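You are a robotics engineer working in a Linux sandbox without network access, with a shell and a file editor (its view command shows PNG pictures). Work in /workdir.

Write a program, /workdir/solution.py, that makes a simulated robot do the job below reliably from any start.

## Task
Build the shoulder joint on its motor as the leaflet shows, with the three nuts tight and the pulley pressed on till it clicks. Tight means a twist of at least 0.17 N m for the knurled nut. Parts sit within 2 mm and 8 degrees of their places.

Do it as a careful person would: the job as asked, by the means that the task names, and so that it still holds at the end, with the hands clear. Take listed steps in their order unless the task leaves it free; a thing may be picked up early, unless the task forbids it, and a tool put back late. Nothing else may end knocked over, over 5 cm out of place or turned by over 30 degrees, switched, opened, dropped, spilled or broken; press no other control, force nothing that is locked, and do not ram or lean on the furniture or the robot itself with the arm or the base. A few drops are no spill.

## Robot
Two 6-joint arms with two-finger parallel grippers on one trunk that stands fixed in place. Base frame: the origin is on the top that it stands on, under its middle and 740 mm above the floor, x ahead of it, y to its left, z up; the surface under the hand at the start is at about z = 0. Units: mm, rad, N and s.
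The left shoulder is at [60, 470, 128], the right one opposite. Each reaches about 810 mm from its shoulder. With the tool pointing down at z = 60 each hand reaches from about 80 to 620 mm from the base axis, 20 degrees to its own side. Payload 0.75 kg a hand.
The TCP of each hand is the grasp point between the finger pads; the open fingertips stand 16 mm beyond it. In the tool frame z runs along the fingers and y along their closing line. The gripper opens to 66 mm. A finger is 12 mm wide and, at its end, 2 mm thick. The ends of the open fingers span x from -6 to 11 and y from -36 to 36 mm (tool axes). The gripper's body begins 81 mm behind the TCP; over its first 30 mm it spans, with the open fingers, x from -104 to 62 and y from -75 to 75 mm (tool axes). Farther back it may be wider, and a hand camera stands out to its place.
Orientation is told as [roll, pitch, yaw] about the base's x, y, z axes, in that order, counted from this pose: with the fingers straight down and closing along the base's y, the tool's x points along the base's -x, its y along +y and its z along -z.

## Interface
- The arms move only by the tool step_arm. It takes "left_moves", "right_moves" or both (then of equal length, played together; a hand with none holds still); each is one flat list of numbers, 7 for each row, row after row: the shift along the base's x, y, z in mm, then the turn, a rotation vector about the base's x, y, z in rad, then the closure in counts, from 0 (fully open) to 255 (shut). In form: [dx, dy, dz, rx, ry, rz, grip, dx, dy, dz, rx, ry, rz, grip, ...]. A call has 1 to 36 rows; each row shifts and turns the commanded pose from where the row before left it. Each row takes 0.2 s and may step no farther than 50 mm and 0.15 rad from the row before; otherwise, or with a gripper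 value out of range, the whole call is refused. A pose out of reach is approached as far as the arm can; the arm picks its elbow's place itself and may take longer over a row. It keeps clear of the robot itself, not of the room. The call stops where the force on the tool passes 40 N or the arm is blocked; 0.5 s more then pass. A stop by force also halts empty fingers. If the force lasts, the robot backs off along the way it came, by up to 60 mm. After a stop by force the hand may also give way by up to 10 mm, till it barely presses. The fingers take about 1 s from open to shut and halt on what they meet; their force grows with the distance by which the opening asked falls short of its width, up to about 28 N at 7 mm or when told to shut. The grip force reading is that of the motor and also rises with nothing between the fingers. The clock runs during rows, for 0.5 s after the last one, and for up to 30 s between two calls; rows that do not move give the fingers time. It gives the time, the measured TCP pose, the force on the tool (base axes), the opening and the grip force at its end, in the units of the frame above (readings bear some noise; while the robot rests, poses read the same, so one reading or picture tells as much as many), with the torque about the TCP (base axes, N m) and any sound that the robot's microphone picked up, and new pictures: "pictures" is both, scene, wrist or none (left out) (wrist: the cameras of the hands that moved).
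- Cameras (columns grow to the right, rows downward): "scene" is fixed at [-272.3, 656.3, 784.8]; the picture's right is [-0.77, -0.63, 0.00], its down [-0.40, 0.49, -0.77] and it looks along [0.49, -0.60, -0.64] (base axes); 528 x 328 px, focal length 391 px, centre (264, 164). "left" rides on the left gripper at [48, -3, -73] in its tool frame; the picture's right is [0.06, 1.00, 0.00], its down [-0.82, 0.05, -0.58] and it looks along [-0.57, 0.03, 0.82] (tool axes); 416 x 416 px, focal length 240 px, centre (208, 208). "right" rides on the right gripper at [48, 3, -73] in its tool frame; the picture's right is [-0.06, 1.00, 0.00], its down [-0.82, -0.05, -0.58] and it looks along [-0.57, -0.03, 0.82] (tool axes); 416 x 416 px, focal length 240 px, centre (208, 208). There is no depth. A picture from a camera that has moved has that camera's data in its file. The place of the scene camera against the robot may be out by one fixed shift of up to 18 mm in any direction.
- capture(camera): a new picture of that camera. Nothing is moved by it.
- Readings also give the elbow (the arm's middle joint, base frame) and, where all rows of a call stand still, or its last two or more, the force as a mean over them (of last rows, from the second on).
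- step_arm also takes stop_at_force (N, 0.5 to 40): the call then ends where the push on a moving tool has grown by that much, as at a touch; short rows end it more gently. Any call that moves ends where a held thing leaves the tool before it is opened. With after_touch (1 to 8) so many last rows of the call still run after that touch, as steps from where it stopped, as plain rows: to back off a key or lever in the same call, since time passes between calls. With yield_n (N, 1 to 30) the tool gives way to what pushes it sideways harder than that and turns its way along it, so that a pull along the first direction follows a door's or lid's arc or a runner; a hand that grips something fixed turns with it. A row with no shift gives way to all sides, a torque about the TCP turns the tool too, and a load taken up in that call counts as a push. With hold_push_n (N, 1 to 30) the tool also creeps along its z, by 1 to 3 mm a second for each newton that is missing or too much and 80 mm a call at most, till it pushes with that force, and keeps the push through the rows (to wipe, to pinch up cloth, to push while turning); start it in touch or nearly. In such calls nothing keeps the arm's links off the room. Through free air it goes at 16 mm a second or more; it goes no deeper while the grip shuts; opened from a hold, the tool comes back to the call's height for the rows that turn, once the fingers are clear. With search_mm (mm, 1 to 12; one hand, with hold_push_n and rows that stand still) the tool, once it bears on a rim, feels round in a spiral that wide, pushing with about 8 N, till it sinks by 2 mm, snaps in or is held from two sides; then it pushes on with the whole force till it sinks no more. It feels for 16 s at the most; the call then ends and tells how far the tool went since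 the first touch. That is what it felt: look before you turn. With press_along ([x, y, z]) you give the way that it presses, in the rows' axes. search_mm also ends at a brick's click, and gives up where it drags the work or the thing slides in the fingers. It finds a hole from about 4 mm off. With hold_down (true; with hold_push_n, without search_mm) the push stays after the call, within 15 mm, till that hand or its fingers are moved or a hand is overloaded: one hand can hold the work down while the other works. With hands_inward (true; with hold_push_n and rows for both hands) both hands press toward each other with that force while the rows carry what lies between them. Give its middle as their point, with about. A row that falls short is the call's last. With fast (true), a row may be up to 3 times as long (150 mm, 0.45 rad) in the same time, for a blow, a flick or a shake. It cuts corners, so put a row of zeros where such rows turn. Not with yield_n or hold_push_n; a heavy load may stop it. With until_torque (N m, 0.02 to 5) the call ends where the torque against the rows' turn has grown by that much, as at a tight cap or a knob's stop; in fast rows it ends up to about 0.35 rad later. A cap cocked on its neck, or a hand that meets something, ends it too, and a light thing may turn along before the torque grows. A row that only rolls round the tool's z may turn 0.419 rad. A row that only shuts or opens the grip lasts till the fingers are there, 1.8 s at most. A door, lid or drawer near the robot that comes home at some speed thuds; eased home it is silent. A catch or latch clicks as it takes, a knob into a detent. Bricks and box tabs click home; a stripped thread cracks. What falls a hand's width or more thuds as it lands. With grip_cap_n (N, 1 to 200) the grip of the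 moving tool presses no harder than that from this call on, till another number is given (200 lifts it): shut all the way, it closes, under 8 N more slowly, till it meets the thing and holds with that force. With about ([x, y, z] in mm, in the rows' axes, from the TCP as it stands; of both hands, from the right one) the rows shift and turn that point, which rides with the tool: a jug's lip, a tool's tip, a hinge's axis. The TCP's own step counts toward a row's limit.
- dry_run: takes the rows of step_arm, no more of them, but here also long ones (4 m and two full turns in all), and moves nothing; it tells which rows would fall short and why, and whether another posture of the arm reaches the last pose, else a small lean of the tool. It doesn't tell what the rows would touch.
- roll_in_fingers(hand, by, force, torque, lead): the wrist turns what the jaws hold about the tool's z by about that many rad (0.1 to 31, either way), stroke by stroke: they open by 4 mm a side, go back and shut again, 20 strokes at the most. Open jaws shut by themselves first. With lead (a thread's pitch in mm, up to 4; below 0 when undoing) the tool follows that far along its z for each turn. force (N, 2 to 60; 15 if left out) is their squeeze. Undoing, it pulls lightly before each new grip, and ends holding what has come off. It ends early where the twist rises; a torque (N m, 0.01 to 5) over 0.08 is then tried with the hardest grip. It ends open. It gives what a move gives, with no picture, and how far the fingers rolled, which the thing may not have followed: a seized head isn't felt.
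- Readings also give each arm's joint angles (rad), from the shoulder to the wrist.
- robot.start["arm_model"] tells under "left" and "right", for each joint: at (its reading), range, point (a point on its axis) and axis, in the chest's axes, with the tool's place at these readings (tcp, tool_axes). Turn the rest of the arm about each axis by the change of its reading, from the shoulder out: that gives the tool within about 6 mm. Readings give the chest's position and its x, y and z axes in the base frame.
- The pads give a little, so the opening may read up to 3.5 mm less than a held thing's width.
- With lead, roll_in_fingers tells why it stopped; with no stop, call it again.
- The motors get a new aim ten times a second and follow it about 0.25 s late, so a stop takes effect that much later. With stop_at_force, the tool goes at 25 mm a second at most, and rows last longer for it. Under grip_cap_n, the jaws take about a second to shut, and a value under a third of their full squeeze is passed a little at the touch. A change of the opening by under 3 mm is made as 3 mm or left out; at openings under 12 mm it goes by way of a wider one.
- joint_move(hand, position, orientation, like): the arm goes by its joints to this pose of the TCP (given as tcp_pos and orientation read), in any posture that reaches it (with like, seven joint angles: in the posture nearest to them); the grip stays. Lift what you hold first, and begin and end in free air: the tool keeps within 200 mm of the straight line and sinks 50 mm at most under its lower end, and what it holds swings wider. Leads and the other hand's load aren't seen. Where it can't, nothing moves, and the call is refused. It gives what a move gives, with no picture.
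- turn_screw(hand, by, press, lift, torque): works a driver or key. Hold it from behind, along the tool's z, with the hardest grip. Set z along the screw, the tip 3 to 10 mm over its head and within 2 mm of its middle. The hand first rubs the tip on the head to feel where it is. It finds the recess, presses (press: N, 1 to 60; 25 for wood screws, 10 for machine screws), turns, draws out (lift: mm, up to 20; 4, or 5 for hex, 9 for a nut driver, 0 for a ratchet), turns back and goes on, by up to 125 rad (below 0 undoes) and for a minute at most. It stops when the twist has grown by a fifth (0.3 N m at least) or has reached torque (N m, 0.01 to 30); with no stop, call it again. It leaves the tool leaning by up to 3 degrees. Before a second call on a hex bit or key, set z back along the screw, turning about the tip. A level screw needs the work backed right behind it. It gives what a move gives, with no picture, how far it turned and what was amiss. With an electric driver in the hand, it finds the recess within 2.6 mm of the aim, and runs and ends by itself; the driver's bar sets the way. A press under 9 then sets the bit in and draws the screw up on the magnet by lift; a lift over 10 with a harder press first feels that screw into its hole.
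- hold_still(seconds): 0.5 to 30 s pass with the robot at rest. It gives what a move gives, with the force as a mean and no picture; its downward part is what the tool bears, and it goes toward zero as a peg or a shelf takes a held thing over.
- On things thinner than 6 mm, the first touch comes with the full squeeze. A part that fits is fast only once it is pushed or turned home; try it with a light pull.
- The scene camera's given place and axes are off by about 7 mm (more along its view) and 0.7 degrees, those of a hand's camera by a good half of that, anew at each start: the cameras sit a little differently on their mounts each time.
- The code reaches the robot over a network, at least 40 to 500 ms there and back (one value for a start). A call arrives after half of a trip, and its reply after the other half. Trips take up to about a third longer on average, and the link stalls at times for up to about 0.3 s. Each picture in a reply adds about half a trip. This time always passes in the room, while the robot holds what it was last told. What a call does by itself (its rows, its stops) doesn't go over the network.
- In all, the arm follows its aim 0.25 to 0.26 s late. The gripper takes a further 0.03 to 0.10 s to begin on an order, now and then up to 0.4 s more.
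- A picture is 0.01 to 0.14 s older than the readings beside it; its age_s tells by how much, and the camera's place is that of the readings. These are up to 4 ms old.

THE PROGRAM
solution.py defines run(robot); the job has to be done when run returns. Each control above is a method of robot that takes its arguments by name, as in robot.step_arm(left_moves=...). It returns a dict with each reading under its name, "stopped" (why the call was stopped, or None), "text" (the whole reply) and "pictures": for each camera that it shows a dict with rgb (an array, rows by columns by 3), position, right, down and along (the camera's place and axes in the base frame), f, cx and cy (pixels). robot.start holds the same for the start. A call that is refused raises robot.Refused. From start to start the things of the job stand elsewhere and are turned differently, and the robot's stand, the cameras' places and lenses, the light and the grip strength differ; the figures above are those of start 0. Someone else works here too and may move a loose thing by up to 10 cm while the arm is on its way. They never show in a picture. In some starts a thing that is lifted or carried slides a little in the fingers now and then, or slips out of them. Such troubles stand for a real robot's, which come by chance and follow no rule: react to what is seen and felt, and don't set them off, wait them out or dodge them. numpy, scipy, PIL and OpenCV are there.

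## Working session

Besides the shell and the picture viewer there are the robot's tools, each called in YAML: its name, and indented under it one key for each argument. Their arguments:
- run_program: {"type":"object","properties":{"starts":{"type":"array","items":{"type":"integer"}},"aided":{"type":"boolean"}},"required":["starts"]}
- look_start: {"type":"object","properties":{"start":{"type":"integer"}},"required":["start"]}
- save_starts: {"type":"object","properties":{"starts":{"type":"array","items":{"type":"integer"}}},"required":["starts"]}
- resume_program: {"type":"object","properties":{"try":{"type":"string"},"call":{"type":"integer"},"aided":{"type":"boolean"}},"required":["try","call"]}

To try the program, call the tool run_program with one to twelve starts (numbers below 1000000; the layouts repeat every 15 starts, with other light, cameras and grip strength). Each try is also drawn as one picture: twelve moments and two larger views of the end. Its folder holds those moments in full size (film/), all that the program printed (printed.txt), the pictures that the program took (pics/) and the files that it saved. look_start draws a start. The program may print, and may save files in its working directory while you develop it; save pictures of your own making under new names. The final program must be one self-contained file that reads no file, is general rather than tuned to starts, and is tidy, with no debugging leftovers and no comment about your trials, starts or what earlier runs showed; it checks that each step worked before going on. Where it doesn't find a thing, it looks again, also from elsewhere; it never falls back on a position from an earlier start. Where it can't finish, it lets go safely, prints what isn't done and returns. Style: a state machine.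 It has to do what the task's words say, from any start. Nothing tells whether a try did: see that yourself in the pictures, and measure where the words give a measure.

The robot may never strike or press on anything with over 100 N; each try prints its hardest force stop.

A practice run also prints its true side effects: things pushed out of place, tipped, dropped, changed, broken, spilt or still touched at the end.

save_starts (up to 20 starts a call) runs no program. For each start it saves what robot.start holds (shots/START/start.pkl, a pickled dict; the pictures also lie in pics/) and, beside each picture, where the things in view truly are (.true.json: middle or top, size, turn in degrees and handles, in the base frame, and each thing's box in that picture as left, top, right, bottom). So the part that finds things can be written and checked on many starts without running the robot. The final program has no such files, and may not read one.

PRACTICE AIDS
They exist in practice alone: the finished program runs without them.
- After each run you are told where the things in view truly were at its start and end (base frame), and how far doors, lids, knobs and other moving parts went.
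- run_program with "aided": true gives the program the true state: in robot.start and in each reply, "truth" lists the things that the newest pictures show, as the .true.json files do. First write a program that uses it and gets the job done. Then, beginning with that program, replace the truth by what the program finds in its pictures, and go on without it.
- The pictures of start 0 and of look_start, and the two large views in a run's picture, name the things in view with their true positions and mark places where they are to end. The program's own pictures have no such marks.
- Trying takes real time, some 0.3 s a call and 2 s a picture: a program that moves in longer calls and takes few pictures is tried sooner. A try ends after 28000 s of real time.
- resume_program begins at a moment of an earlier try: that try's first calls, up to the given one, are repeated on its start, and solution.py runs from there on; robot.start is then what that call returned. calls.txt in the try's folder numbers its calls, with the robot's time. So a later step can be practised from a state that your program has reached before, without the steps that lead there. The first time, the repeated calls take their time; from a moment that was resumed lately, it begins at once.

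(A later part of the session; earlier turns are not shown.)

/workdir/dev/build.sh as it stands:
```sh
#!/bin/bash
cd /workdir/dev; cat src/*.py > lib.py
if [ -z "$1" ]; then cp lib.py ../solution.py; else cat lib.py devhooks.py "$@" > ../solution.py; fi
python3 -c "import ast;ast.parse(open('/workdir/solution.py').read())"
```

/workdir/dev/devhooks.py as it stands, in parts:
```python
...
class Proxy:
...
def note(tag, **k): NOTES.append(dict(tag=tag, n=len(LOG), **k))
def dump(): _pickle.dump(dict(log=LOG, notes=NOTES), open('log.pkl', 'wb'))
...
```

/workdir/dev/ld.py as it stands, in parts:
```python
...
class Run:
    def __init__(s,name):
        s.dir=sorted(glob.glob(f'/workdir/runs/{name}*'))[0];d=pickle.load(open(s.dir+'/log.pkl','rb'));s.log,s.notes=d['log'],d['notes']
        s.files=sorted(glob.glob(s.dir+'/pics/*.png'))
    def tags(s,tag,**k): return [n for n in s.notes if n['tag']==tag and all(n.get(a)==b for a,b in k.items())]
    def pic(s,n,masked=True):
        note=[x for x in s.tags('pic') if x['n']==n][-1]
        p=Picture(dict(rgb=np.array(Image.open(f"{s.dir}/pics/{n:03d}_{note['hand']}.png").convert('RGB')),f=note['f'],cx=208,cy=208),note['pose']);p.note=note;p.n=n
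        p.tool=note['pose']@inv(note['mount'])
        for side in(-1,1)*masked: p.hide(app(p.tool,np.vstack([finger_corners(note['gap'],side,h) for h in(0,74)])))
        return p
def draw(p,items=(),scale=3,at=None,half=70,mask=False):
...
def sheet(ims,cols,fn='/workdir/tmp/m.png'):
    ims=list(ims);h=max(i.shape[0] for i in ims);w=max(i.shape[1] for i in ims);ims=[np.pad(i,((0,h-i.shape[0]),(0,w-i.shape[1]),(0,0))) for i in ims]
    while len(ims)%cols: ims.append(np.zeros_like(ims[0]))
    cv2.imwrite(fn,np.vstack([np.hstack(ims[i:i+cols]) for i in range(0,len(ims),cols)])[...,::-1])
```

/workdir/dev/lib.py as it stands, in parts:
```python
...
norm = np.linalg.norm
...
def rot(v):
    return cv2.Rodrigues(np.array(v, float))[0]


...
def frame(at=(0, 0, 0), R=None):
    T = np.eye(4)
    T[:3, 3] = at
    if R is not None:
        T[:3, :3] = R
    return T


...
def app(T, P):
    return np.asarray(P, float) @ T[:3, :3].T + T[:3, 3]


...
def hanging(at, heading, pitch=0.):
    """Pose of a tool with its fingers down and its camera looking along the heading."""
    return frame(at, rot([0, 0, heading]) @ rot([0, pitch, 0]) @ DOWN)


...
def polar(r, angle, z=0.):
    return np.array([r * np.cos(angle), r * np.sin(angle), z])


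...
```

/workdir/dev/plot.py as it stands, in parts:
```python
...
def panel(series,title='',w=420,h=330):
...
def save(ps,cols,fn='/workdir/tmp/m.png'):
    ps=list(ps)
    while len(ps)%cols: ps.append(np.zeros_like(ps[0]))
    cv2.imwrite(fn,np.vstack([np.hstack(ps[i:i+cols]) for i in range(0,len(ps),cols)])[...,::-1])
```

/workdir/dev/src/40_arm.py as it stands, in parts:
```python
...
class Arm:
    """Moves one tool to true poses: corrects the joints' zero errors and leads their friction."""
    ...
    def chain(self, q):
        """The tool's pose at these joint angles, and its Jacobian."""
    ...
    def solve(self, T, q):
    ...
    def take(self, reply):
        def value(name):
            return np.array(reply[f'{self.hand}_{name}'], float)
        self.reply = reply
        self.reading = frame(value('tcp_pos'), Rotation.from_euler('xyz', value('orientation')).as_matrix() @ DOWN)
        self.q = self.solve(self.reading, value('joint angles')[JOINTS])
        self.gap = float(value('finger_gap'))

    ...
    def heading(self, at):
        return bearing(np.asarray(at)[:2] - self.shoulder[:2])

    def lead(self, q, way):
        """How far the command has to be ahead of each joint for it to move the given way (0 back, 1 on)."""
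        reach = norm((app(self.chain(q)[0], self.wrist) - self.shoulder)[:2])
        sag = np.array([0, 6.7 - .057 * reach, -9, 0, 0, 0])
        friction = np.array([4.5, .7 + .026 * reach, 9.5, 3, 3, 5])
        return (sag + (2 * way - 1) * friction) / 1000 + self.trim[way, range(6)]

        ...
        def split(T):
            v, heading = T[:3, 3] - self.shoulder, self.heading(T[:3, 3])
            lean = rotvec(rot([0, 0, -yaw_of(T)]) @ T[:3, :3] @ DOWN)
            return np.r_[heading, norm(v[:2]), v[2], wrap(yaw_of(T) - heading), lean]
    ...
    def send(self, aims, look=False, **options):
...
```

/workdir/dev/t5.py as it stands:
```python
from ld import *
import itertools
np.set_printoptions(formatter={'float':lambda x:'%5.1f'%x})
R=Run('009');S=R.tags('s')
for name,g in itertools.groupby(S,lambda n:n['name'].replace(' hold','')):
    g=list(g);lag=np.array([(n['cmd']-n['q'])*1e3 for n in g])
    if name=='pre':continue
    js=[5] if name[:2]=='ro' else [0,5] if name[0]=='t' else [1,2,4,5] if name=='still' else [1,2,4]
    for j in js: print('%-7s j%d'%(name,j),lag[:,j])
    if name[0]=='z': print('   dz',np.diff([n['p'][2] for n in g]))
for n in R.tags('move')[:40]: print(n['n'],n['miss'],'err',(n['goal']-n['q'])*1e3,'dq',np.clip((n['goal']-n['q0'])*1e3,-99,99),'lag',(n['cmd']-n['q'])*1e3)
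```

run_program:
  starts: [8]
  aided: true

```text
start 8: the program ran to its end; ended at 285 s after 189 calls; force stops 0; side effects: none; picture: runs/009_start8/film.png
truly, at the start (base frame, mm): shoulder motor middle [179.0, 50.0, 43.0], turned -77.0 degrees; brass roller middle [-11.0, 329.0, 19.0], turned -84.0 degrees; brass roller middle [-6.0, 280.0, 19.0], turned -84.0 degrees; brass roller middle [-1.0, 230.0, 19.0], turned -84.0 degrees; brass roller middle [4.0, 180.0, 19.0], turned -84.0 degrees; brass roller middle [39.0, 334.0, 19.0], turned -84.0 degrees; brass roller middle [44.0, 285.0, 19.0], turned -84.0 degrees; spacer sleeve middle [49.0, 235.0, 23.0], turned -84.0 degrees; spacer sleeve middle [54.0, 185.0, 23.0], turned -84.0 degrees; spacer sleeve middle [89.0, 339.0, 23.0], turned -84.0 degrees; nylon washer middle [103.0, 190.0, 17.0], turned -84.0 degrees; orange cam middle [229.0, 187.0, 5.0], turned -106.0 degrees; orange lobed disc middle [36.0, -116.0, 5.0], turned -87.0 degrees; blue cam middle [295.0, 253.0, 5.0], turned -83.0 degrees; blue lobed disc middle [95.0, -254.0, 5.0], turned -91.0 degrees; output hub middle [166.0, -343.0, 27.0], turned -71.0 degrees
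truly, at the end (base frame, mm): shoulder motor middle [179.0, 50.0, 43.0], turned -77.0 degrees; brass roller middle [-11.0, 329.0, 19.0], turned -84.0 degrees; brass roller middle [-6.0, 280.0, 19.0], turned -84.0 degrees; brass roller middle [-1.0, 230.0, 19.0], turned -84.0 degrees; brass roller middle [4.0, 180.0, 19.0], turned -84.0 degrees; brass roller middle [39.0, 334.0, 19.0], turned -84.0 degrees; brass roller middle [44.0, 285.0, 19.0], turned -84.0 degrees; spacer sleeve middle [49.0, 235.0, 23.0], turned -84.0 degrees; spacer sleeve middle [54.0, 185.0, 23.0], turned -84.0 degrees; spacer sleeve middle [89.0, 339.0, 23.0], turned -84.0 degrees; nylon washer middle [103.0, 190.0, 17.0], turned -84.0 degrees; orange cam middle [229.0, 187.0, 5.0], turned -106.0 degrees; orange lobed disc middle [36.0, -116.0, 5.0], turned -87.0 degrees; blue cam middle [295.0, 253.0, 5.0], turned -83.0 degrees; blue lobed disc middle [95.0, -254.0, 5.0], turned -91.0 degrees; output hub middle [166.0, -343.0, 27.0], turned -71.0 degrees
```

```bash
cd /workdir/dev; sed -i "s/Run('008')/Run('009')/" t5.py; cat >> t5.py <<'E'
for n in R.tags('move')[:40]: print(n['n'],n['miss'],'err',(n['goal']-n['q'])*1e3,'dq',np.clip((n['goal']-n['q0'])*1e3,-99,99),'lag',(n['cmd']-n['q'])*1e3)
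E
python3 t5.py
```

```text
roll2   j5 [  5.8   7.6   9.6  11.5   7.6   9.6   8.6   6.5   8.5  10.5]
roll10  j5 [  5.9   9.5   6.8  12.2   7.9   8.9   5.9  11.9   6.2  11.5]
z1      j1 [-27.3 -27.3 -25.7 -25.0 -25.2 -26.2 -25.0 -24.4 -23.9 -24.2 -23.2 -22.7]
z1      j2 [ -4.7  -3.4  -2.4  -3.9  -5.9  -1.4   0.1   2.2  -3.2   0.3  -0.5   1.7]
z1      j4 [  1.3  -0.0  -0.6   2.4   2.3  -3.2  -3.9  -3.3   1.6   0.4   2.2  -0.6]
   dz [ -0.6   0.0  -1.1  -1.7  -0.1   0.0  -0.1  -2.4  -0.1  -0.8  -0.1]
z.3     j1 [-22.4 -21.9 -21.5 -21.0 -20.5 -19.7 -21.0 -20.8 -20.4 -20.3 -20.7 -19.3]
z.3     j2 [ -4.2  -4.2  -4.1  -3.9  -7.4  -8.0  -5.3  -4.6  -4.5  -5.0  -3.8  -7.2]
z.3     j4 [  2.0   1.6   1.2   0.4   3.4   3.2  -0.1  -1.4  -1.9   1.6  -0.2   1.8]
   dz [ -0.1  -0.1   0.0  -1.1  -0.1  -0.1   0.0  -0.1  -0.4  -0.1  -0.7]
z4      j1 [-17.9 -17.5 -17.7 -16.3 -15.0 -14.1 -12.6 -12.2 -11.6 -11.1 -10.6 -10.6  -8.2  -7.8  -6.9  -8.3]
z4      j2 [ -5.1  -6.3  -1.0  -8.5   0.0  -3.0  -2.3  -6.3  -2.5  -4.6  -1.4  -3.0   1.5  -0.6  -0.2  -2.9]
z4      j4 [  1.4   2.2  -0.9   1.3  -4.6  -2.4  -0.7   0.9  -1.5   0.1  -2.5  -1.0  -3.6  -2.0  -2.2  -1.2]
   dz [ -0.2  -2.5  -1.6  -0.9  -0.5  -3.1  -1.0  -2.6  -0.4  -2.8  -0.5  -1.6  -0.4  -3.5  -1.4]
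r1      j1 [-28.7 -28.5 -27.9 -29.5 -32.2 -29.0 -29.7 -29.0 -30.2 -28.4 -29.4 -28.9]
r1      j2 [ -2.2  -2.0  -3.4  -3.1   0.9  -1.2   0.1  -0.0  -1.2  -3.3  -0.8  -3.3]
r1      j4 [ -0.8  -1.2  -0.5   0.8  -0.4   0.5  -0.1  -0.7   1.6   1.9   0.5   2.5]
r.3     j1 [-28.0 -28.3 -29.4 -28.4 -28.7 -26.3 -26.7 -27.3 -28.0 -28.4 -25.1 -24.5]
r.3     j2 [ -3.3  -2.9  -2.0  -1.5  -1.0  -4.3  -5.1  -4.2  -3.3  -2.8  -5.6  -6.9]
r.3     j4 [  2.6   2.5   2.6   1.1   1.0   1.8   2.0   1.8   1.5   1.4   1.9   2.5]
t1      j0 [ -7.0  -6.2  -6.6  -4.6  -6.7  -9.0  -7.2  -7.0  -6.8  -7.6]
t1      j5 [ -7.4  -6.7  -7.0  -5.1  -7.2  -9.5  -7.7  -5.2  -5.0  -5.8]
t.3     j0 [ -7.1  -6.6  -6.0  -5.5  -5.7  -6.4  -6.6  -7.1  -7.5  -4.6]
t.3     j5 [ -7.3  -6.9  -6.2  -5.6  -5.9  -6.6  -6.8  -7.3  -7.8  -4.9]
110 [  0.2  -0.4   1.8] err [  1.2   0.4  -6.7  -2.8   6.0   5.5] dq [ 35.0  99.0 -99.0   0.9  75.5 -99.0] lag [  5.7  -6.7  -6.2   0.2   3.0   0.5]
111 [ -0.6  -0.2   1.0] err [  0.6  -5.1   4.8   1.5  -5.8   4.4] dq [  1.2   2.4   3.6  -2.8  -6.3   5.5] lag [  6.1 -11.9   2.1  -1.5  -5.6   9.4]
112 [ -0.1   0.0   0.1] err [ -0.0  -2.4   3.5   0.3  -3.9   1.9] dq [  0.6  -3.5  12.3   1.5 -15.0   4.4] lag [  5.9 -35.4   4.0   1.1  -6.9  10.1]
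113 [  0.3  -1.1  -0.8] err [ -0.1   8.5 -10.7   0.1   7.2  -3.2] dq [ -0.0  -1.3   8.5   0.3 -10.0   1.9] lag [  5.9 -26.4  -7.4   1.1   1.1   6.5]
114 [  0.7  -0.8  -1.6] err [ -0.4   5.3  -2.9  -1.6  -1.1  -3.2] dq [ -0.1   9.3  -7.0   0.1   2.7  -3.1] lag [  5.6  -4.7 -21.4  -0.6   1.9  -5.0]
115 [ -0.4  -0.4   2.4] err [ -0.7  -2.9  -3.5   4.0   3.3   5.5] dq [ -0.4   6.2   0.7  -1.6  -5.6  -3.2] lag [  5.2  -9.7  -3.4   2.2   0.4   1.2]
116 [ -0.1   0.5  -0.9] err [ -1.1   1.0   1.4   2.5   0.7  -2.6] dq [ -0.7  -2.9  -3.5   4.0   3.3   5.5] lag [ -5.6 -30.7 -19.4   3.5   2.8   4.6]
117 [  0.2   0.2  -0.9] err [  1.4   2.6  -1.0  -4.0   1.6   1.0] dq [ -1.1   2.9   8.6   2.5  -8.4  -2.6] lag [ -4.0  -6.6  -3.7  -1.0   1.3  -0.1]
118 [  0.9  -0.1  -0.3] err [ -1.8   1.4  -1.2  -0.0  -0.2  -2.9] dq [  1.4   5.9  10.7  -4.0 -13.4   1.0] lag [  4.1  -5.7  -4.7   1.4   0.8   2.2]
119 [  0.7   0.3  -0.1] err [ -1.6  -0.3   0.8  -0.0  -0.5  -2.7] dq [ -1.8   7.2  16.8  -0.0 -24.0  -2.9] lag [ -5.9  -6.2  -3.7   1.4   0.4  -3.0]
120 [ -1.2   0.5  -0.0] err [  1.8  -1.6   2.3   1.6   0.5   4.0] dq [ 62.9 -99.0  99.0   1.3  12.4  99.0] lag [  6.3  -6.5  -1.6   1.4   1.0   6.8]
121 [ -0.9  -0.6  -0.4] err [  0.8   1.5  -0.9   2.9  -1.0   0.7] dq [  1.8   1.3  11.8   1.6 -11.8   4.0] lag [  6.7  -4.7  -2.9   4.0  -0.1   6.7]
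122 [  1.1   0.1   0.2] err [ -3.3   1.0  -2.2   1.6   2.4  -3.1] dq [  0.8   3.7   6.2   2.9 -10.2   0.7] lag [  3.3  -4.0  -4.9   5.0   2.5   3.4]
123 [ -0.3  -0.4   0.9] err [  1.8  -3.5   2.0  -2.1  -4.0   3.8] dq [ -3.3   2.5   2.4   1.6  -3.7  -3.1] lag [ -3.8  -7.6  -2.4   2.6  -2.0   1.3]
124 [ -0.3   0.1  -0.1] err [  2.0  -0.2   0.6  -2.9  -0.1   4.2] dq [  1.8  -2.3   5.4  -2.1  -8.6   3.8] lag [  5.9 -27.7  -2.2  -1.5  -1.3   8.2]
125 [ -0.3  -0.7   0.6] err [  1.6   2.6  -5.9  -1.3   4.9   2.4] dq [  2.0   1.0   4.0  -2.9  -4.7   4.2] lag [  7.1  -4.3  -8.2  -2.2   3.6   9.6]
126 [ -0.4  -0.0   0.1] err [  0.1  -1.9   2.4   1.9  -2.9   0.1] dq [  1.6   2.6  -5.9  -1.3   4.9   2.4] lag [  6.9  -6.7 -17.3  -0.0  -0.2   9.3]
127 [  0.4   0.4  -1.4] err [ -2.0  -0.5   5.5   2.1  -6.0  -2.0] dq [  0.1   0.6   9.1   1.9 -12.0   0.1] lag [  4.8  -6.8   0.0   5.1  -4.1   7.3]
128 [  0.3   0.5  -1.1] err [ -1.6   0.4   3.3   1.6  -2.4  -1.5] dq [ -2.0   3.8  16.5   2.1 -21.2  -2.0] lag [ -5.8  -6.4   0.9   6.3  -3.7  -1.0]
129 [ -0.3   0.2   0.8] err [  2.1  -3.1   1.9  -3.3  -1.2  -0.5] dq [ -1.6   7.7  20.1   1.6 -26.6  -1.5] lag [ -3.4  -9.6   2.2   2.7  -4.4  -1.1]
130 [ -0.9  -0.8  -1.2] err [  2.4   4.0  -1.9   0.2  -0.1   4.6] dq [-74.4  17.3 -99.0  -3.9  99.0 -99.0] lag [ -1.4  -5.4  -0.1  -0.2  -4.3   3.6]
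131 [ -0.8  -0.5   0.4] err [  2.0   2.1  -4.5   0.2   4.4   4.2] dq [  2.4   6.6   7.8   0.2 -12.4   4.6] lag [  8.8  -4.1  -4.2  -0.1   0.1  13.5]
132 [ -0.6   0.7   0.1] err [  0.8  -0.8   0.8   0.3   2.9   3.0] dq [  2.0   4.1   2.7   0.2  -4.8   4.2] lag [  9.2  -5.3  -2.1   0.0   1.9  15.5]
133 [  0.7  -1.5   0.7] err [ -0.4   0.1  -2.5  -0.7  -4.5  -9.0] dq [  0.8   0.6   5.5   0.3  -3.2   3.0] lag [  8.7  -5.1  -4.8  -1.0  -3.2   5.9]
134 [  0.4  -0.1   0.1] err [ -1.7  -1.1   1.3   1.8  -2.4  -5.8] dq [ -0.4   1.2   1.0  -0.7  -9.1  -9.0] lag [  7.1  -6.2  -3.0   1.6  -4.3  -3.6]
135 [  0.3   0.3  -0.0] err [ -1.8   0.6  -0.9   2.2   2.1  -2.0] dq [ -1.7   0.0   4.7   1.8  -6.9  -5.8] lag [ -3.7  -5.3  -4.2   5.6  -1.7  -3.1]
136 [  0.6   0.3   0.2] err [ -0.6  -0.4  -0.1  -2.0   0.7   2.1] dq [ -1.8   0.6  -0.9   2.2   2.1  -2.0] lag [ -3.9  -6.3 -17.9   3.1   1.0  -0.5]
137 [ -1.4   0.9  -0.7] err [  4.2  -1.9   5.3  -3.9  -1.0   0.4] dq [ -0.6   1.9   6.7  -2.0  -8.4   2.1] lag [  0.5  -8.1   1.3  -2.7  -3.1  12.0]
138 [  0.3   0.6  -0.8] err [ -2.0   0.3   2.3   2.2  -0.8  -4.3] dq [  4.2   2.1  16.4  -3.9 -16.1   0.4] lag [  6.8  -7.5   1.5   0.3  -3.7   7.7]
139 [  0.2   0.8  -0.3] err [ -1.9  -0.8   2.3   2.3   0.3  -4.2] dq [ -2.0   7.1  19.4   2.2 -24.8  -4.3] lag [ -2.5  -8.3   3.3   5.8  -3.2  -5.2]
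140 [  1.9  -0.1  -0.0] err [ -2.5   5.3  -8.0  -3.3   6.9  -1.4] dq [-47.7 -20.0 -64.4   1.5  85.8 -99.0] lag [ -4.6  -2.9  -5.1   2.0   3.6  -5.6]
141 [ -0.1  -1.2   1.4] err [  1.0  -1.3  -2.8   0.0  -1.7   1.4] dq [ -2.5   7.9   1.7  -3.3  -5.3  -1.4] lag [ -3.1  -6.3  -3.2  -0.1  -1.8  -3.8]
142 [ -0.4  -0.5   0.2] err [  1.1  -3.0   3.9   0.0  -6.7  -0.4] dq [  1.0   0.8   4.3   0.0 -10.9   1.5] lag [  8.4  -9.1   1.3  -0.1  -8.1  11.6]
143 [  0.4   0.0   1.0] err [ -1.4  -1.7  -0.8   1.2   0.6  -5.2] dq [  1.1  -1.6   8.6   0.0 -12.8  -0.4] lag [  6.7 -30.6  -0.3   1.1  -4.0   6.4]
144 [  0.5  -0.1  -0.5] err [ -1.6  -0.2   2.0   1.2  -3.7  -5.4] dq [ -1.4  -0.6   2.7   1.2  -3.9  -5.2] lag [ -4.9 -30.4   1.9   3.9  -7.9  -9.5]
145 [  0.3   0.2   1.0] err [  0.3   1.6  -5.8  -2.5   8.0   6.4] dq [ -1.6   0.9   5.5   1.2  -8.3  -5.4] lag [ -4.2  -6.9  -4.3   1.1   0.9  -1.0]
146 [  0.2  -0.9   1.2] err [  1.3  -0.4  -3.5  -2.1   0.5   0.2] dq [  0.3   1.6  -5.8  -2.5   8.0   6.4] lag [ -3.0  -7.6 -21.4  -2.2   1.4  11.9]
147 [  0.1  -0.1  -0.3] err [ -2.0   0.7  -0.0   3.7  -0.5  -9.4] dq [  1.3   1.9   3.3  -2.1  -8.6   0.2] lag [  4.9  -6.8  -1.7   1.9  -4.4   2.5]
148 [  0.3  -0.1   0.5] err [ -1.9   0.5  -2.5   2.8   2.7  -0.1] dq [ -2.0   4.7  11.1   3.7 -15.6  -9.4] lag [ -6.2  -6.4  -4.2   4.4  -1.6  -4.2]
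149 [ -0.4   0.5  -0.8] err [ -1.1   0.0   2.7   3.4  -1.2   0.5] dq [ -1.9   7.3  14.6   2.8 -21.3  -0.0] lag [ -6.9  -6.5  -1.0   7.3  -3.4  -3.7]
```

```bash
cd /workdir/dev; cat > t6.py <<'E'
from ld import *
import plot
class Rb: start=pickle.load(open('../shots/8/start.pkl','rb'))
a=Arm(Rb,'left');ps=[]
for run,names,j in(('008',['roll2','roll10','roll50','roll50 hold'],5),('009',['roll2','roll10'],5),('009',['t1','t.3'],0),('008',['z1','z.3'],2),('009',['z1','z.3','z4','z4 hold'],2),('009',['r1','r.3'],1)):
    R=Run(run);S=[n for n in R.tags('s') if n['name'] in names];lag=[];tau=[]
    for n in S:
        r=R.log[n['n']-1]['reply'];J=a.chain(n['q'])[1]*np.array([1e-3]*3+[1]*3)[:,None]
        tau.append((J.T@np.r_[r['left_ft_force'],r['left_ft_torque']])[j]);lag.append((n['cmd']-n['q'])[j]*1e3)
    t=np.arange(len(S));k={5:15,0:50,2:180,1:60}[j];tau=-np.array(tau)/k*1e3
    ps.append(plot.panel([(t,lag,0,'.-'),(t,tau-tau.mean()+np.mean(lag),2,'.-')],f'{names} j{j} red lag, blue torque/k',520))
plot.save(ps,3)
E
python3 t6.py
```

```text
(no output)
```

View /workdir/tmp/m.png

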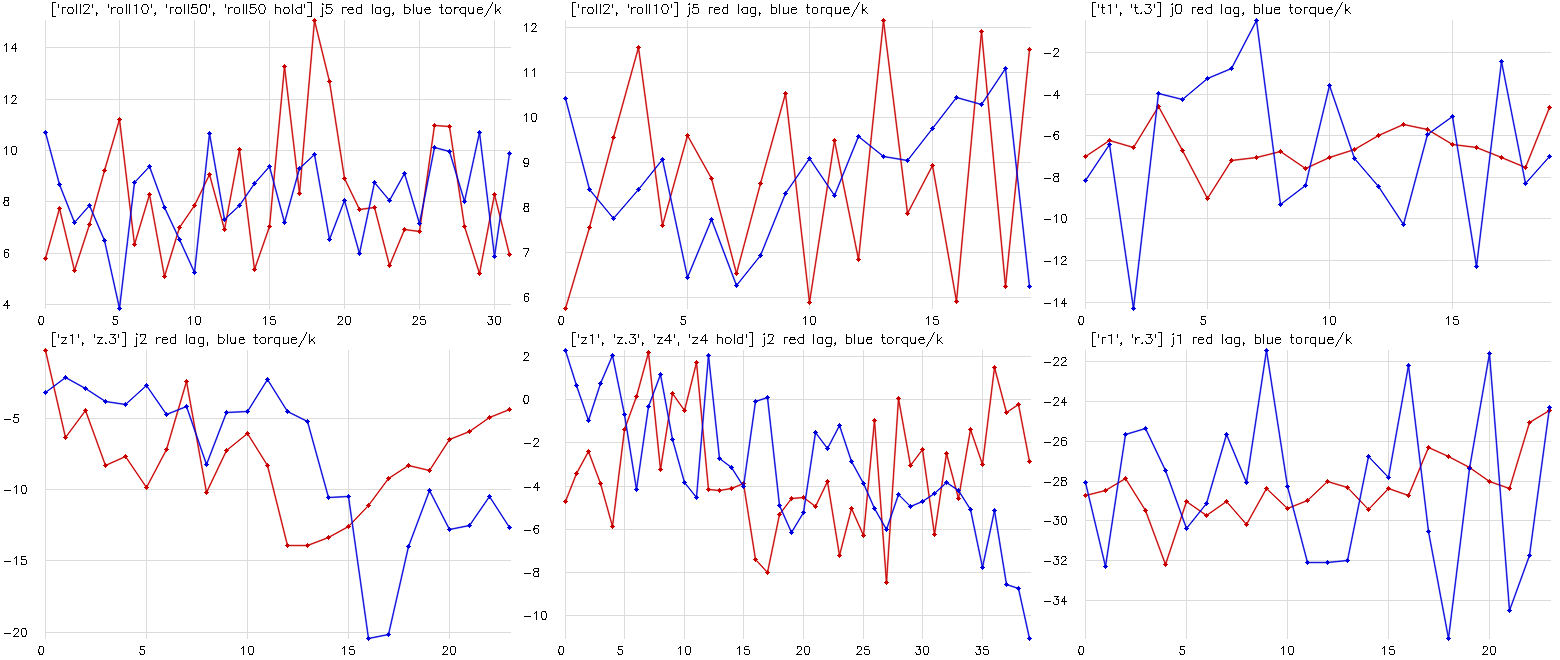

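```bash
cd /workdir/dev; cat > e8.py <<'E'

def run(robot):
    robot = Proxy(robot)
    try:
        arm = Arm(robot, 'left'); T = hanging((170, 30, 150), -1.3)
        arm.take(robot.joint_move(hand='left', position=T[:3, 3].tolist(), orientation=[0., 0., -1.3])); arm.aim = T
        rad = polar(1, arm.heading(T[:3, 3])); up = np.array([0, 0, 1.]); Z = np.zeros(3)
        def centre():
            arm.send([arm.chain(arm.q + (arm.lead(arm.q, np.ones(6, int)) + arm.lead(arm.q, np.zeros(6, int))) / 2)[0]])
        def seq(tag, shift, turn, n, rows=1, **k):
            centre(); base = arm.aim
            for i in range(n):
                if rows == 1: aims = [frame(base[:3, 3] + shift * (i % 2), rot(turn * (i % 2)) @ base[:3, :3])]
                else: aims = [frame(base[:3, 3] + shift * (j % 2), rot(turn * (j % 2)) @ base[:3, :3]) for j in range(1, rows + 1)]
                arm.send(aims + aims[-1:] * 4, **k); r = arm.reply
                note('s', name=tag, q=arm.q, cmd=arm.solve(arm.aim, arm.q), F=np.r_[r['left_ft_force'], r['left_ft_torque']], p=arm.reading[:3, 3])
        seq('zero', Z, Z, 10)
        for s in (.02, .1, .3, 1.): seq('r%g' % s, rad * s, Z, 12)
        seq('r.1 x6', rad * .1, Z, 12, 6); seq('r1 x2', rad, Z, 12, 2); seq('z3 x2', up * 3, Z, 12, 2)
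        for s in (.0005, .003): seq('roll%g' % s, Z, up * s, 12)
    finally:
        dump()
E
./build.sh e8.py; cat > t7.py <<'E'
from ld import *
import plot,itertools
class Rb: start=pickle.load(open('../shots/8/start.pkl','rb'))
a=Arm(Rb,'left');ps=[];R=Run('010');S=R.tags('s');t=np.arange(len(S))
tau=np.array([(a.chain(n['q'])[1]*np.array([1e-3]*3+[1]*3)[:,None]).T@n['F'] for n in S]);q=np.array([n['q'] for n in S]);c=np.array([n['cmd'] for n in S])
for j,k in enumerate((120,200,180,20,60,15)):
    ps.append(plot.panel([(t,(q[:,j]-q[0,j])*1e3,0,'.-'),(t,(c[:,j]-c[0,j])*1e3,1,'-'),(t,-tau[:,j]/k*1e3,2,'.-')],f'j{j} red q, green cmd, blue torque/k',780))
plot.save(ps,2);print([(n,len(list(g))) for n,g in itertools.groupby(S,lambda n:n['name'])])
E
```

```text
(no output)
```

run_program:
  starts: [8]
  aided: true

```text
start 8: the program ran to its end; ended at 258 s after 129 calls; force stops 0; side effects: none; picture: runs/010_start8/film.png
truly, at the start (base frame, mm): shoulder motor middle [179.0, 50.0, 43.0], turned -77.0 degrees; brass roller middle [-11.0, 329.0, 19.0], turned -84.0 degrees; brass roller middle [-6.0, 280.0, 19.0], turned -84.0 degrees; brass roller middle [-1.0, 230.0, 19.0], turned -84.0 degrees; brass roller middle [4.0, 180.0, 19.0], turned -84.0 degrees; brass roller middle [39.0, 334.0, 19.0], turned -84.0 degrees; brass roller middle [44.0, 285.0, 19.0], turned -84.0 degrees; spacer sleeve middle [49.0, 235.0, 23.0], turned -84.0 degrees; spacer sleeve middle [54.0, 185.0, 23.0], turned -84.0 degrees; spacer sleeve middle [89.0, 339.0, 23.0], turned -84.0 degrees; nylon washer middle [103.0, 190.0, 17.0], turned -84.0 degrees; orange cam middle [229.0, 187.0, 5.0], turned -106.0 degrees; orange lobed disc middle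 [36.0, -116.0, 5.0], turned -87.0 degrees; blue cam middle [295.0, 253.0, 5.0], turned -83.0 degrees; blue lobed disc middle [95.0, -254.0, 5.0], turned -91.0 degrees; output hub middle [166.0, -343.0, 27.0], turned -71.0 degrees
truly, at the end (base frame, mm): shoulder motor middle [179.0, 50.0, 43.0], turned -77.0 degrees; brass roller middle [-11.0, 329.0, 19.0], turned -84.0 degrees; brass roller middle [-6.0, 280.0, 19.0], turned -84.0 degrees; brass roller middle [-1.0, 230.0, 19.0], turned -84.0 degrees; brass roller middle [4.0, 180.0, 19.0], turned -84.0 degrees; brass roller middle [39.0, 334.0, 19.0], turned -84.0 degrees; brass roller middle [44.0, 285.0, 19.0], turned -84.0 degrees; spacer sleeve middle [49.0, 235.0, 23.0], turned -84.0 degrees; spacer sleeve middle [54.0, 185.0, 23.0], turned -84.0 degrees; spacer sleeve middle [89.0, 339.0, 23.0], turned -84.0 degrees; nylon washer middle [103.0, 190.0, 17.0], turned -84.0 degrees; orange cam middle [229.0, 187.0, 5.0], turned -106.0 degrees; orange lobed disc middle [36.0, -116.0, 5.0], turned -87.0 degrees; blue cam middle [295.0, 253.0, 5.0], turned -83.0 degrees; blue lobed disc middle [95.0, -254.0, 5.0], turned -91.0 degrees; output hub middle [166.0, -343.0, 27.0], turned -71.0 degrees
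```

```bash
cd /workdir/dev; python3 t7.py
```

```text
[('zero', 10), ('r0.02', 12), ('r0.1', 12), ('r0.3', 12), ('r1', 12), ('r.1 x6', 12), ('r1 x2', 12), ('z3 x2', 12), ('roll0.0005', 12), ('roll0.003', 12)]
```

View /workdir/tmp/m.png

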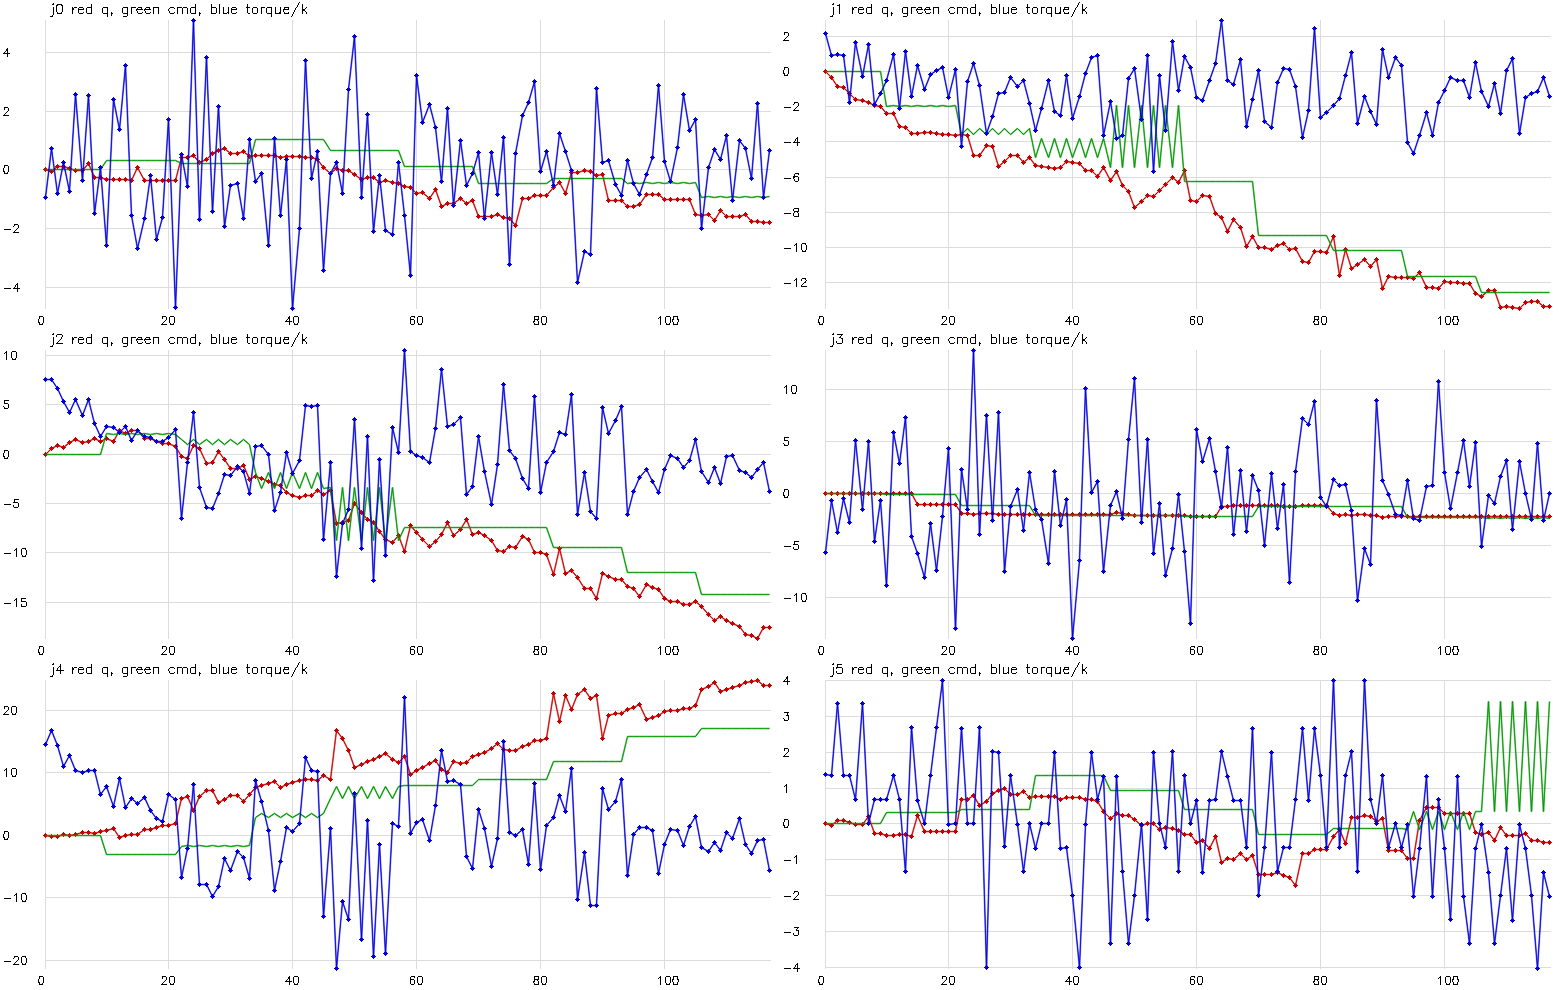

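```bash
cd /workdir/dev; cat > t8.py <<'E'
from ld import *
import sys
X=[]
for run in sys.argv[1:]:
  for d in glob.glob(f'../runs/{run}*'):
    R=Run(d.split('/')[-1]);s=int(d.split('start')[1])%15
    class Rb: start=pickle.load(open(f'../shots/{s}/start.pkl','rb'))
    A={h:Arm(Rb,h) for h in('left','right')}
    for n in R.tags('move'):
        if not n['free']: continue
        a=A[n['hand']];T,J=a.chain(n['q']);w=app(T,a.wrist);r=norm((w-a.shoulder)[:2]);el=a.pivots[2]
        lever=-J[2]  # horizontal levers
        X.append(np.r_[(n['cmd']-n['q'])*1e3,(n['q']-n['q0'])*1e3,2*n['way']-1,r,lever[2]-lever[4],lever[4],norm(n['goal']-n['q0']),s,n['hand']=='left'])
X=np.array(X);print(len(X))
for j in range(6):
    ok=(abs(X[:,6+j])>3)&(np.sign(X[:,6+j])==X[:,12+j]);Y=X[ok];d=Y[:,12+j];r=Y[:,18]/100;f=Y[:,19]/100;l=Y[:,20]/100;o=np.ones(len(Y))
    F=np.array({1:[o,d,r,d*r,l],2:[o,d,f,d*f,l,r],4:[o,d,l,r]}.get(j,[o,d,r])).T
    c=np.linalg.lstsq(F,Y[:,j],rcond=None)[0];e=Y[:,j]-F@c
    print(j,len(Y),c,'sd %.1f'%e.std(),'by run',[(int(s),int(h),round(float((e*d)[m].mean()),1),round(float(e[m].mean()),1)) for s in set(Y[:,22]) for h in(0,1) for m in[(Y[:,22]==s)&(Y[:,23]==h)] if m.any()])
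E
python3 t8.py 007 009
```

```text
284
0 144 [-4.45  4.35  1.08] sd 3.8 by run [(8, 1, 0.3, 1.9), (0, 0, -0.2, 0.3), (0, 1, -0.2, -3.7), (4, 1, -0.1, 0.7)]
1 189 [ 3.99 -0.08 -5.04  2.41 -3.61] sd 4.7 by run [(8, 1, 0.3, 1.5), (0, 0, -1.7, -6.5), (0, 1, 0.3, 0.3), (4, 1, 0.4, 1.6)]
2 205 [ 3.64  5.84 -5.    0.29  1.79  0.25] sd 4.1 by run [(8, 1, 0.0, -0.9), (0, 0, -0.7, 1.8), (0, 1, 0.8, 2.7), (4, 1, -0.4, -2.6)]
3 111 [ 1.2  -0.15 -0.2 ] sd 2.0 by run [(8, 1, 0.4, 0.6), (0, 0, -0.8, 0.7), (0, 1, 0.2, -1.0), (4, 1, -0.5, -0.9)]
4 210 [-2.81  0.6  -3.45  0.61] sd 4.7 by run [(8, 1, -0.2, 0.5), (0, 0, -1.4, 3.9), (0, 1, 1.1, -5.0), (4, 1, 0.1, 1.9)]
5 195 [-5.09  3.38  1.53] sd 4.7 by run [(8, 1, 0.2, 0.7), (0, 0, -0.9, 0.6), (0, 1, -1.1, -2.7), (4, 1, 1.6, 1.7)]
```

```bash
cd /workdir/dev; cat > t9.py <<'E'
from ld import *
R=Run('007_start0');ims=[draw(R.pic(n['n']),scale=1,mask=True) for n in R.tags('survey')]
R=Run('007_start4');ims+=[draw(R.pic(n['n']),scale=1,mask=True) for n in R.tags('survey')]
sheet(ims,4)
E
python3 t9.py
```

```text
Traceback (most recent call last):
  File "/workdir/dev/t9.py", line 2, in <module>
    R=Run('007_start0');ims=[draw(R.pic(n['n']),scale=1,mask=True) for n in R.tags('survey')]
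                                  ~~~~~^^^^^^^^
  File "/workdir/dev/ld.py", line 12, in pic
    p=Picture(dict(rgb=np.array(Image.open(f"{s.dir}/pics/{n:03d}_{note['hand']}.png").convert('RGB')),f=note['f'],cx=208,cy=208),note['pose']);p.note=note;p.n=n
                                ~~~~~~~~~~^^^^^^^^^^^^^^^^^^^^^^^^^^^^^^^^^^^^^^^^^^^^
FileNotFoundError: [Errno 2] No such file or directory: '/workdir/runs/007_start0/pics/016_left.png'
```

View /workdir/tmp/m.png

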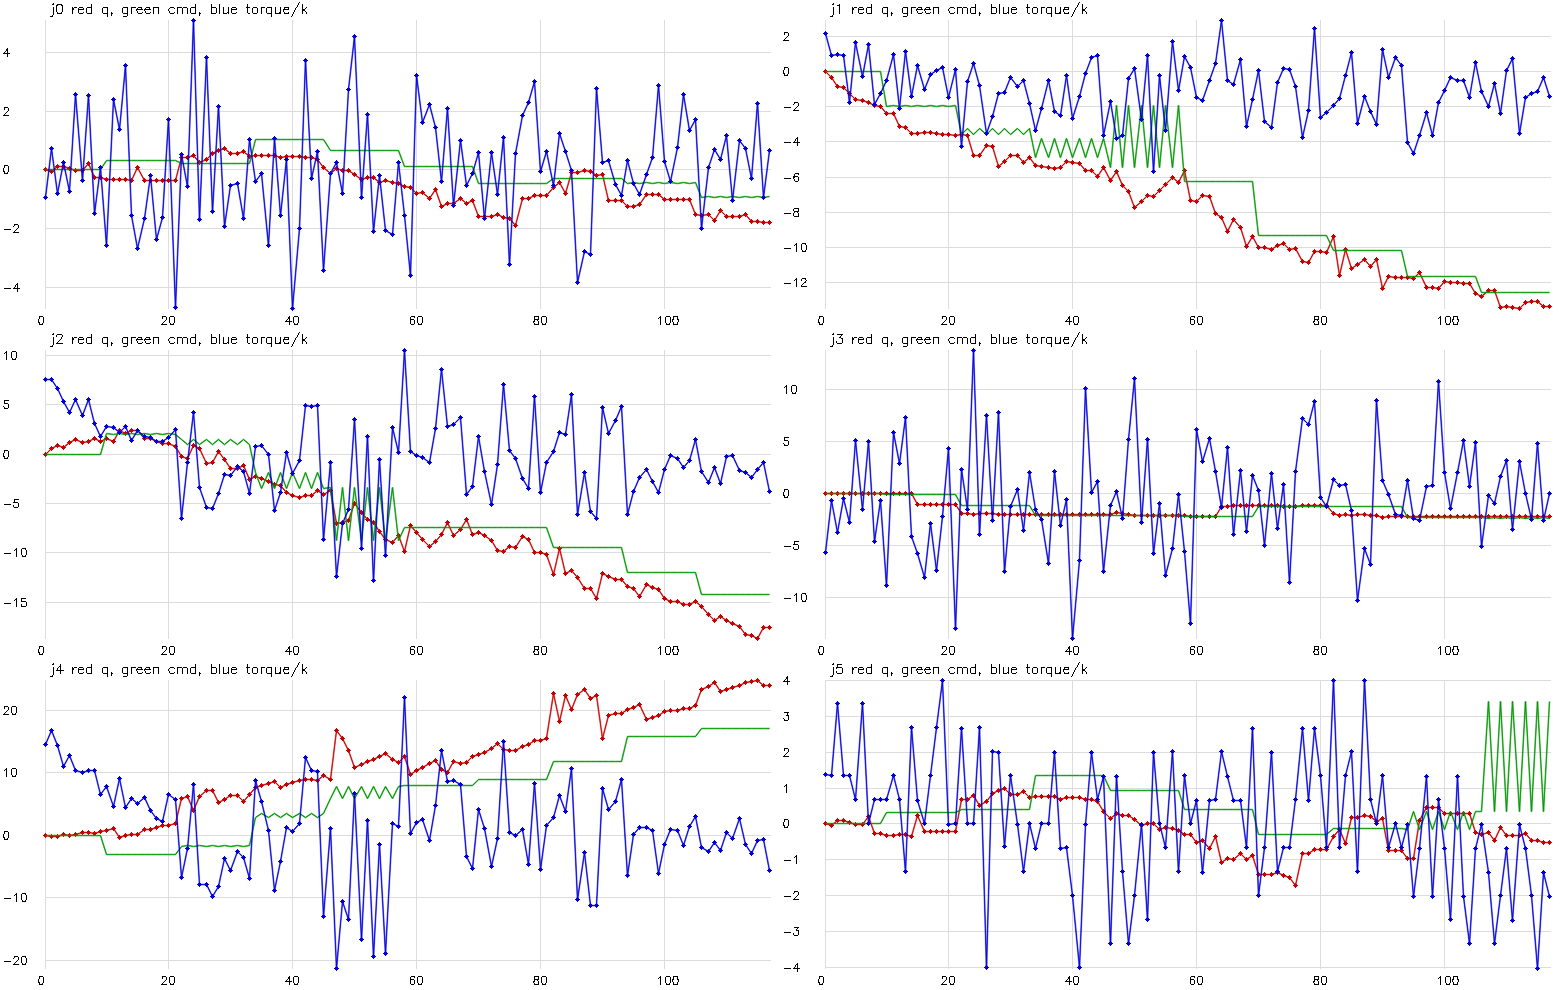

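```bash
cd /workdir/dev; python3 - <<'E'
s=open('ld.py').read()
s=s.replace("s.files=sorted(glob.glob(s.dir+'/pics/*.png'))","""fs=sorted(glob.glob(s.dir+'/pics/*.png'),key=lambda f:int(f.split('/')[-1].split('_')[0]));s.file={}
        for h in('left','right','scene'):
            ns=[l['n'] for l in s.log if h in l['pics']];f=[x for x in fs if x.endswith(h+'.png')]
            if ns: s.file.update({(n,h):x for n,x in zip(ns,f[len(f)-len(ns):])})""")
s=s.replace("""f"{s.dir}/pics/{n:03d}_{note['hand']}.png\"""","s.file[n,note['hand']]")
open('ld.py','w').write(s)
E
python3 t9.py; sed -i 's/>3)&/>15)\&/' t8.py; python3 t8.py 007 009
```

```text
284
0 67 [-4.67  4.44  1.15] sd 4.6 by run [(8, 1, 0.5, 2.4), (0, 0, 1.1, 0.8), (0, 1, -1.1, -3.9), (4, 1, -0.2, 1.5)]
1 89 [ 3.53 -1.43 -5.16  2.97 -3.03] sd 4.4 by run [(8, 1, -0.3, 1.8), (0, 0, -0.9, -4.0), (0, 1, 0.6, 0.1), (4, 1, 0.5, 1.6)]
2 108 [ 8.23  8.33 -6.89 -0.6   3.02  0.65] sd 4.6 by run [(8, 1, -0.3, -0.8), (0, 0, -0.6, 0.9), (0, 1, 0.9, 3.0), (4, 1, 0.0, -2.7)]
3 2 [-0.28  3.96 -0.7 ] sd 0.0 by run [(8, 1, -0.0, 0.0), (0, 0, 0.0, 0.0)]
4 102 [-0.15  1.05 -4.13 -0.1 ] sd 4.7 by run [(8, 1, -0.7, 1.1), (0, 0, -0.6, 3.3), (0, 1, 1.4, -4.9), (4, 1, 0.0, 0.8)]
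5 79 [-8.33  5.33  2.16] sd 4.9 by run [(8, 1, -0.3, 1.3), (0, 0, 0.4, 0.5), (0, 1, -2.0, -2.8), (4, 1, 2.8, 1.6)]
```

View /workdir/tmp/m.png

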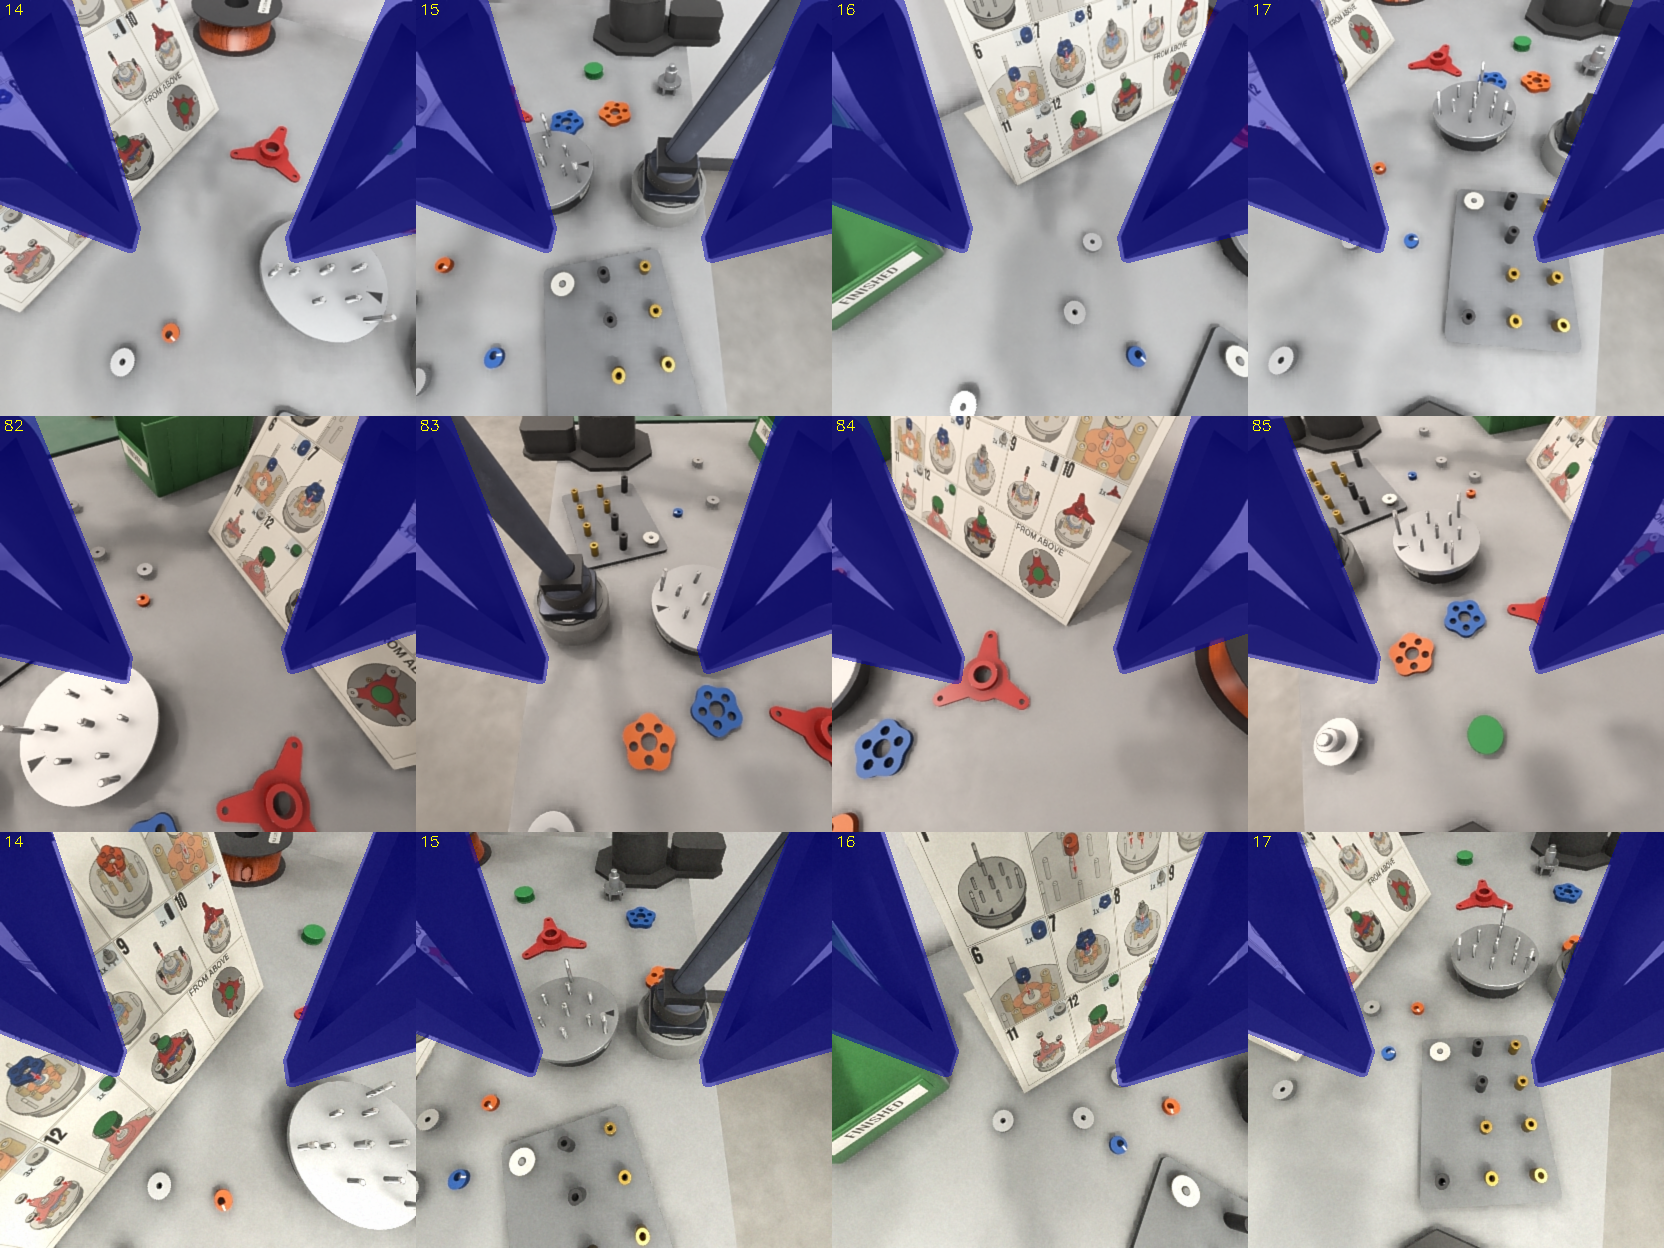

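```bash
cd /workdir/dev; cat > t10.py <<'E'
from ld import *
R=Run('007_start0');C=R.tags('close')
sheet([draw(R.pic(n['n']),scale=5,at=n['at']-[0,0,3],half=30) for n in C if n['hand']=='left'][:25],5,'../tmp/m1.png')
sheet([draw(R.pic(n['n']),scale=2.2,at=n['at']-[0,0,20*('hub' in n['name'])],half=72) for n in C if n['hand']=='right'][5:],5,'../tmp/m2.png')
E
python3 t10.py
```

```text
Traceback (most recent call last):
  File "/workdir/dev/t10.py", line 4, in <module>
    sheet([draw(R.pic(n['n']),scale=2.2,at=n['at']-[0,0,20*('hub' in n['name'])],half=72) for n in C if n['hand']=='right'][5:],5,'../tmp/m2.png')
           ~~~~^^^^^^^^^^^^^^^^^^^^^^^^^^^^^^^^^^^^^^^^^^^^^^^^^^^^^^^^^^^^^^^^^^^^^^^^^^
  File "/workdir/dev/ld.py", line 29, in draw
    u,v=np.round(p.project(np.array(at,float))*scale).astype(int);h=int(half*scale);im=np.pad(im,((h,h),(h,h),(0,0)));u=np.clip(u,0,416*scale);v=np.clip(v,0,416*scale);im=im[v:v+2*h,u:u+2*h]
                                                                                                                                                                           ~~^^^^^^^^^^^^^^^^^
TypeError: slice indices must be integers or None or have an __index__ method
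```

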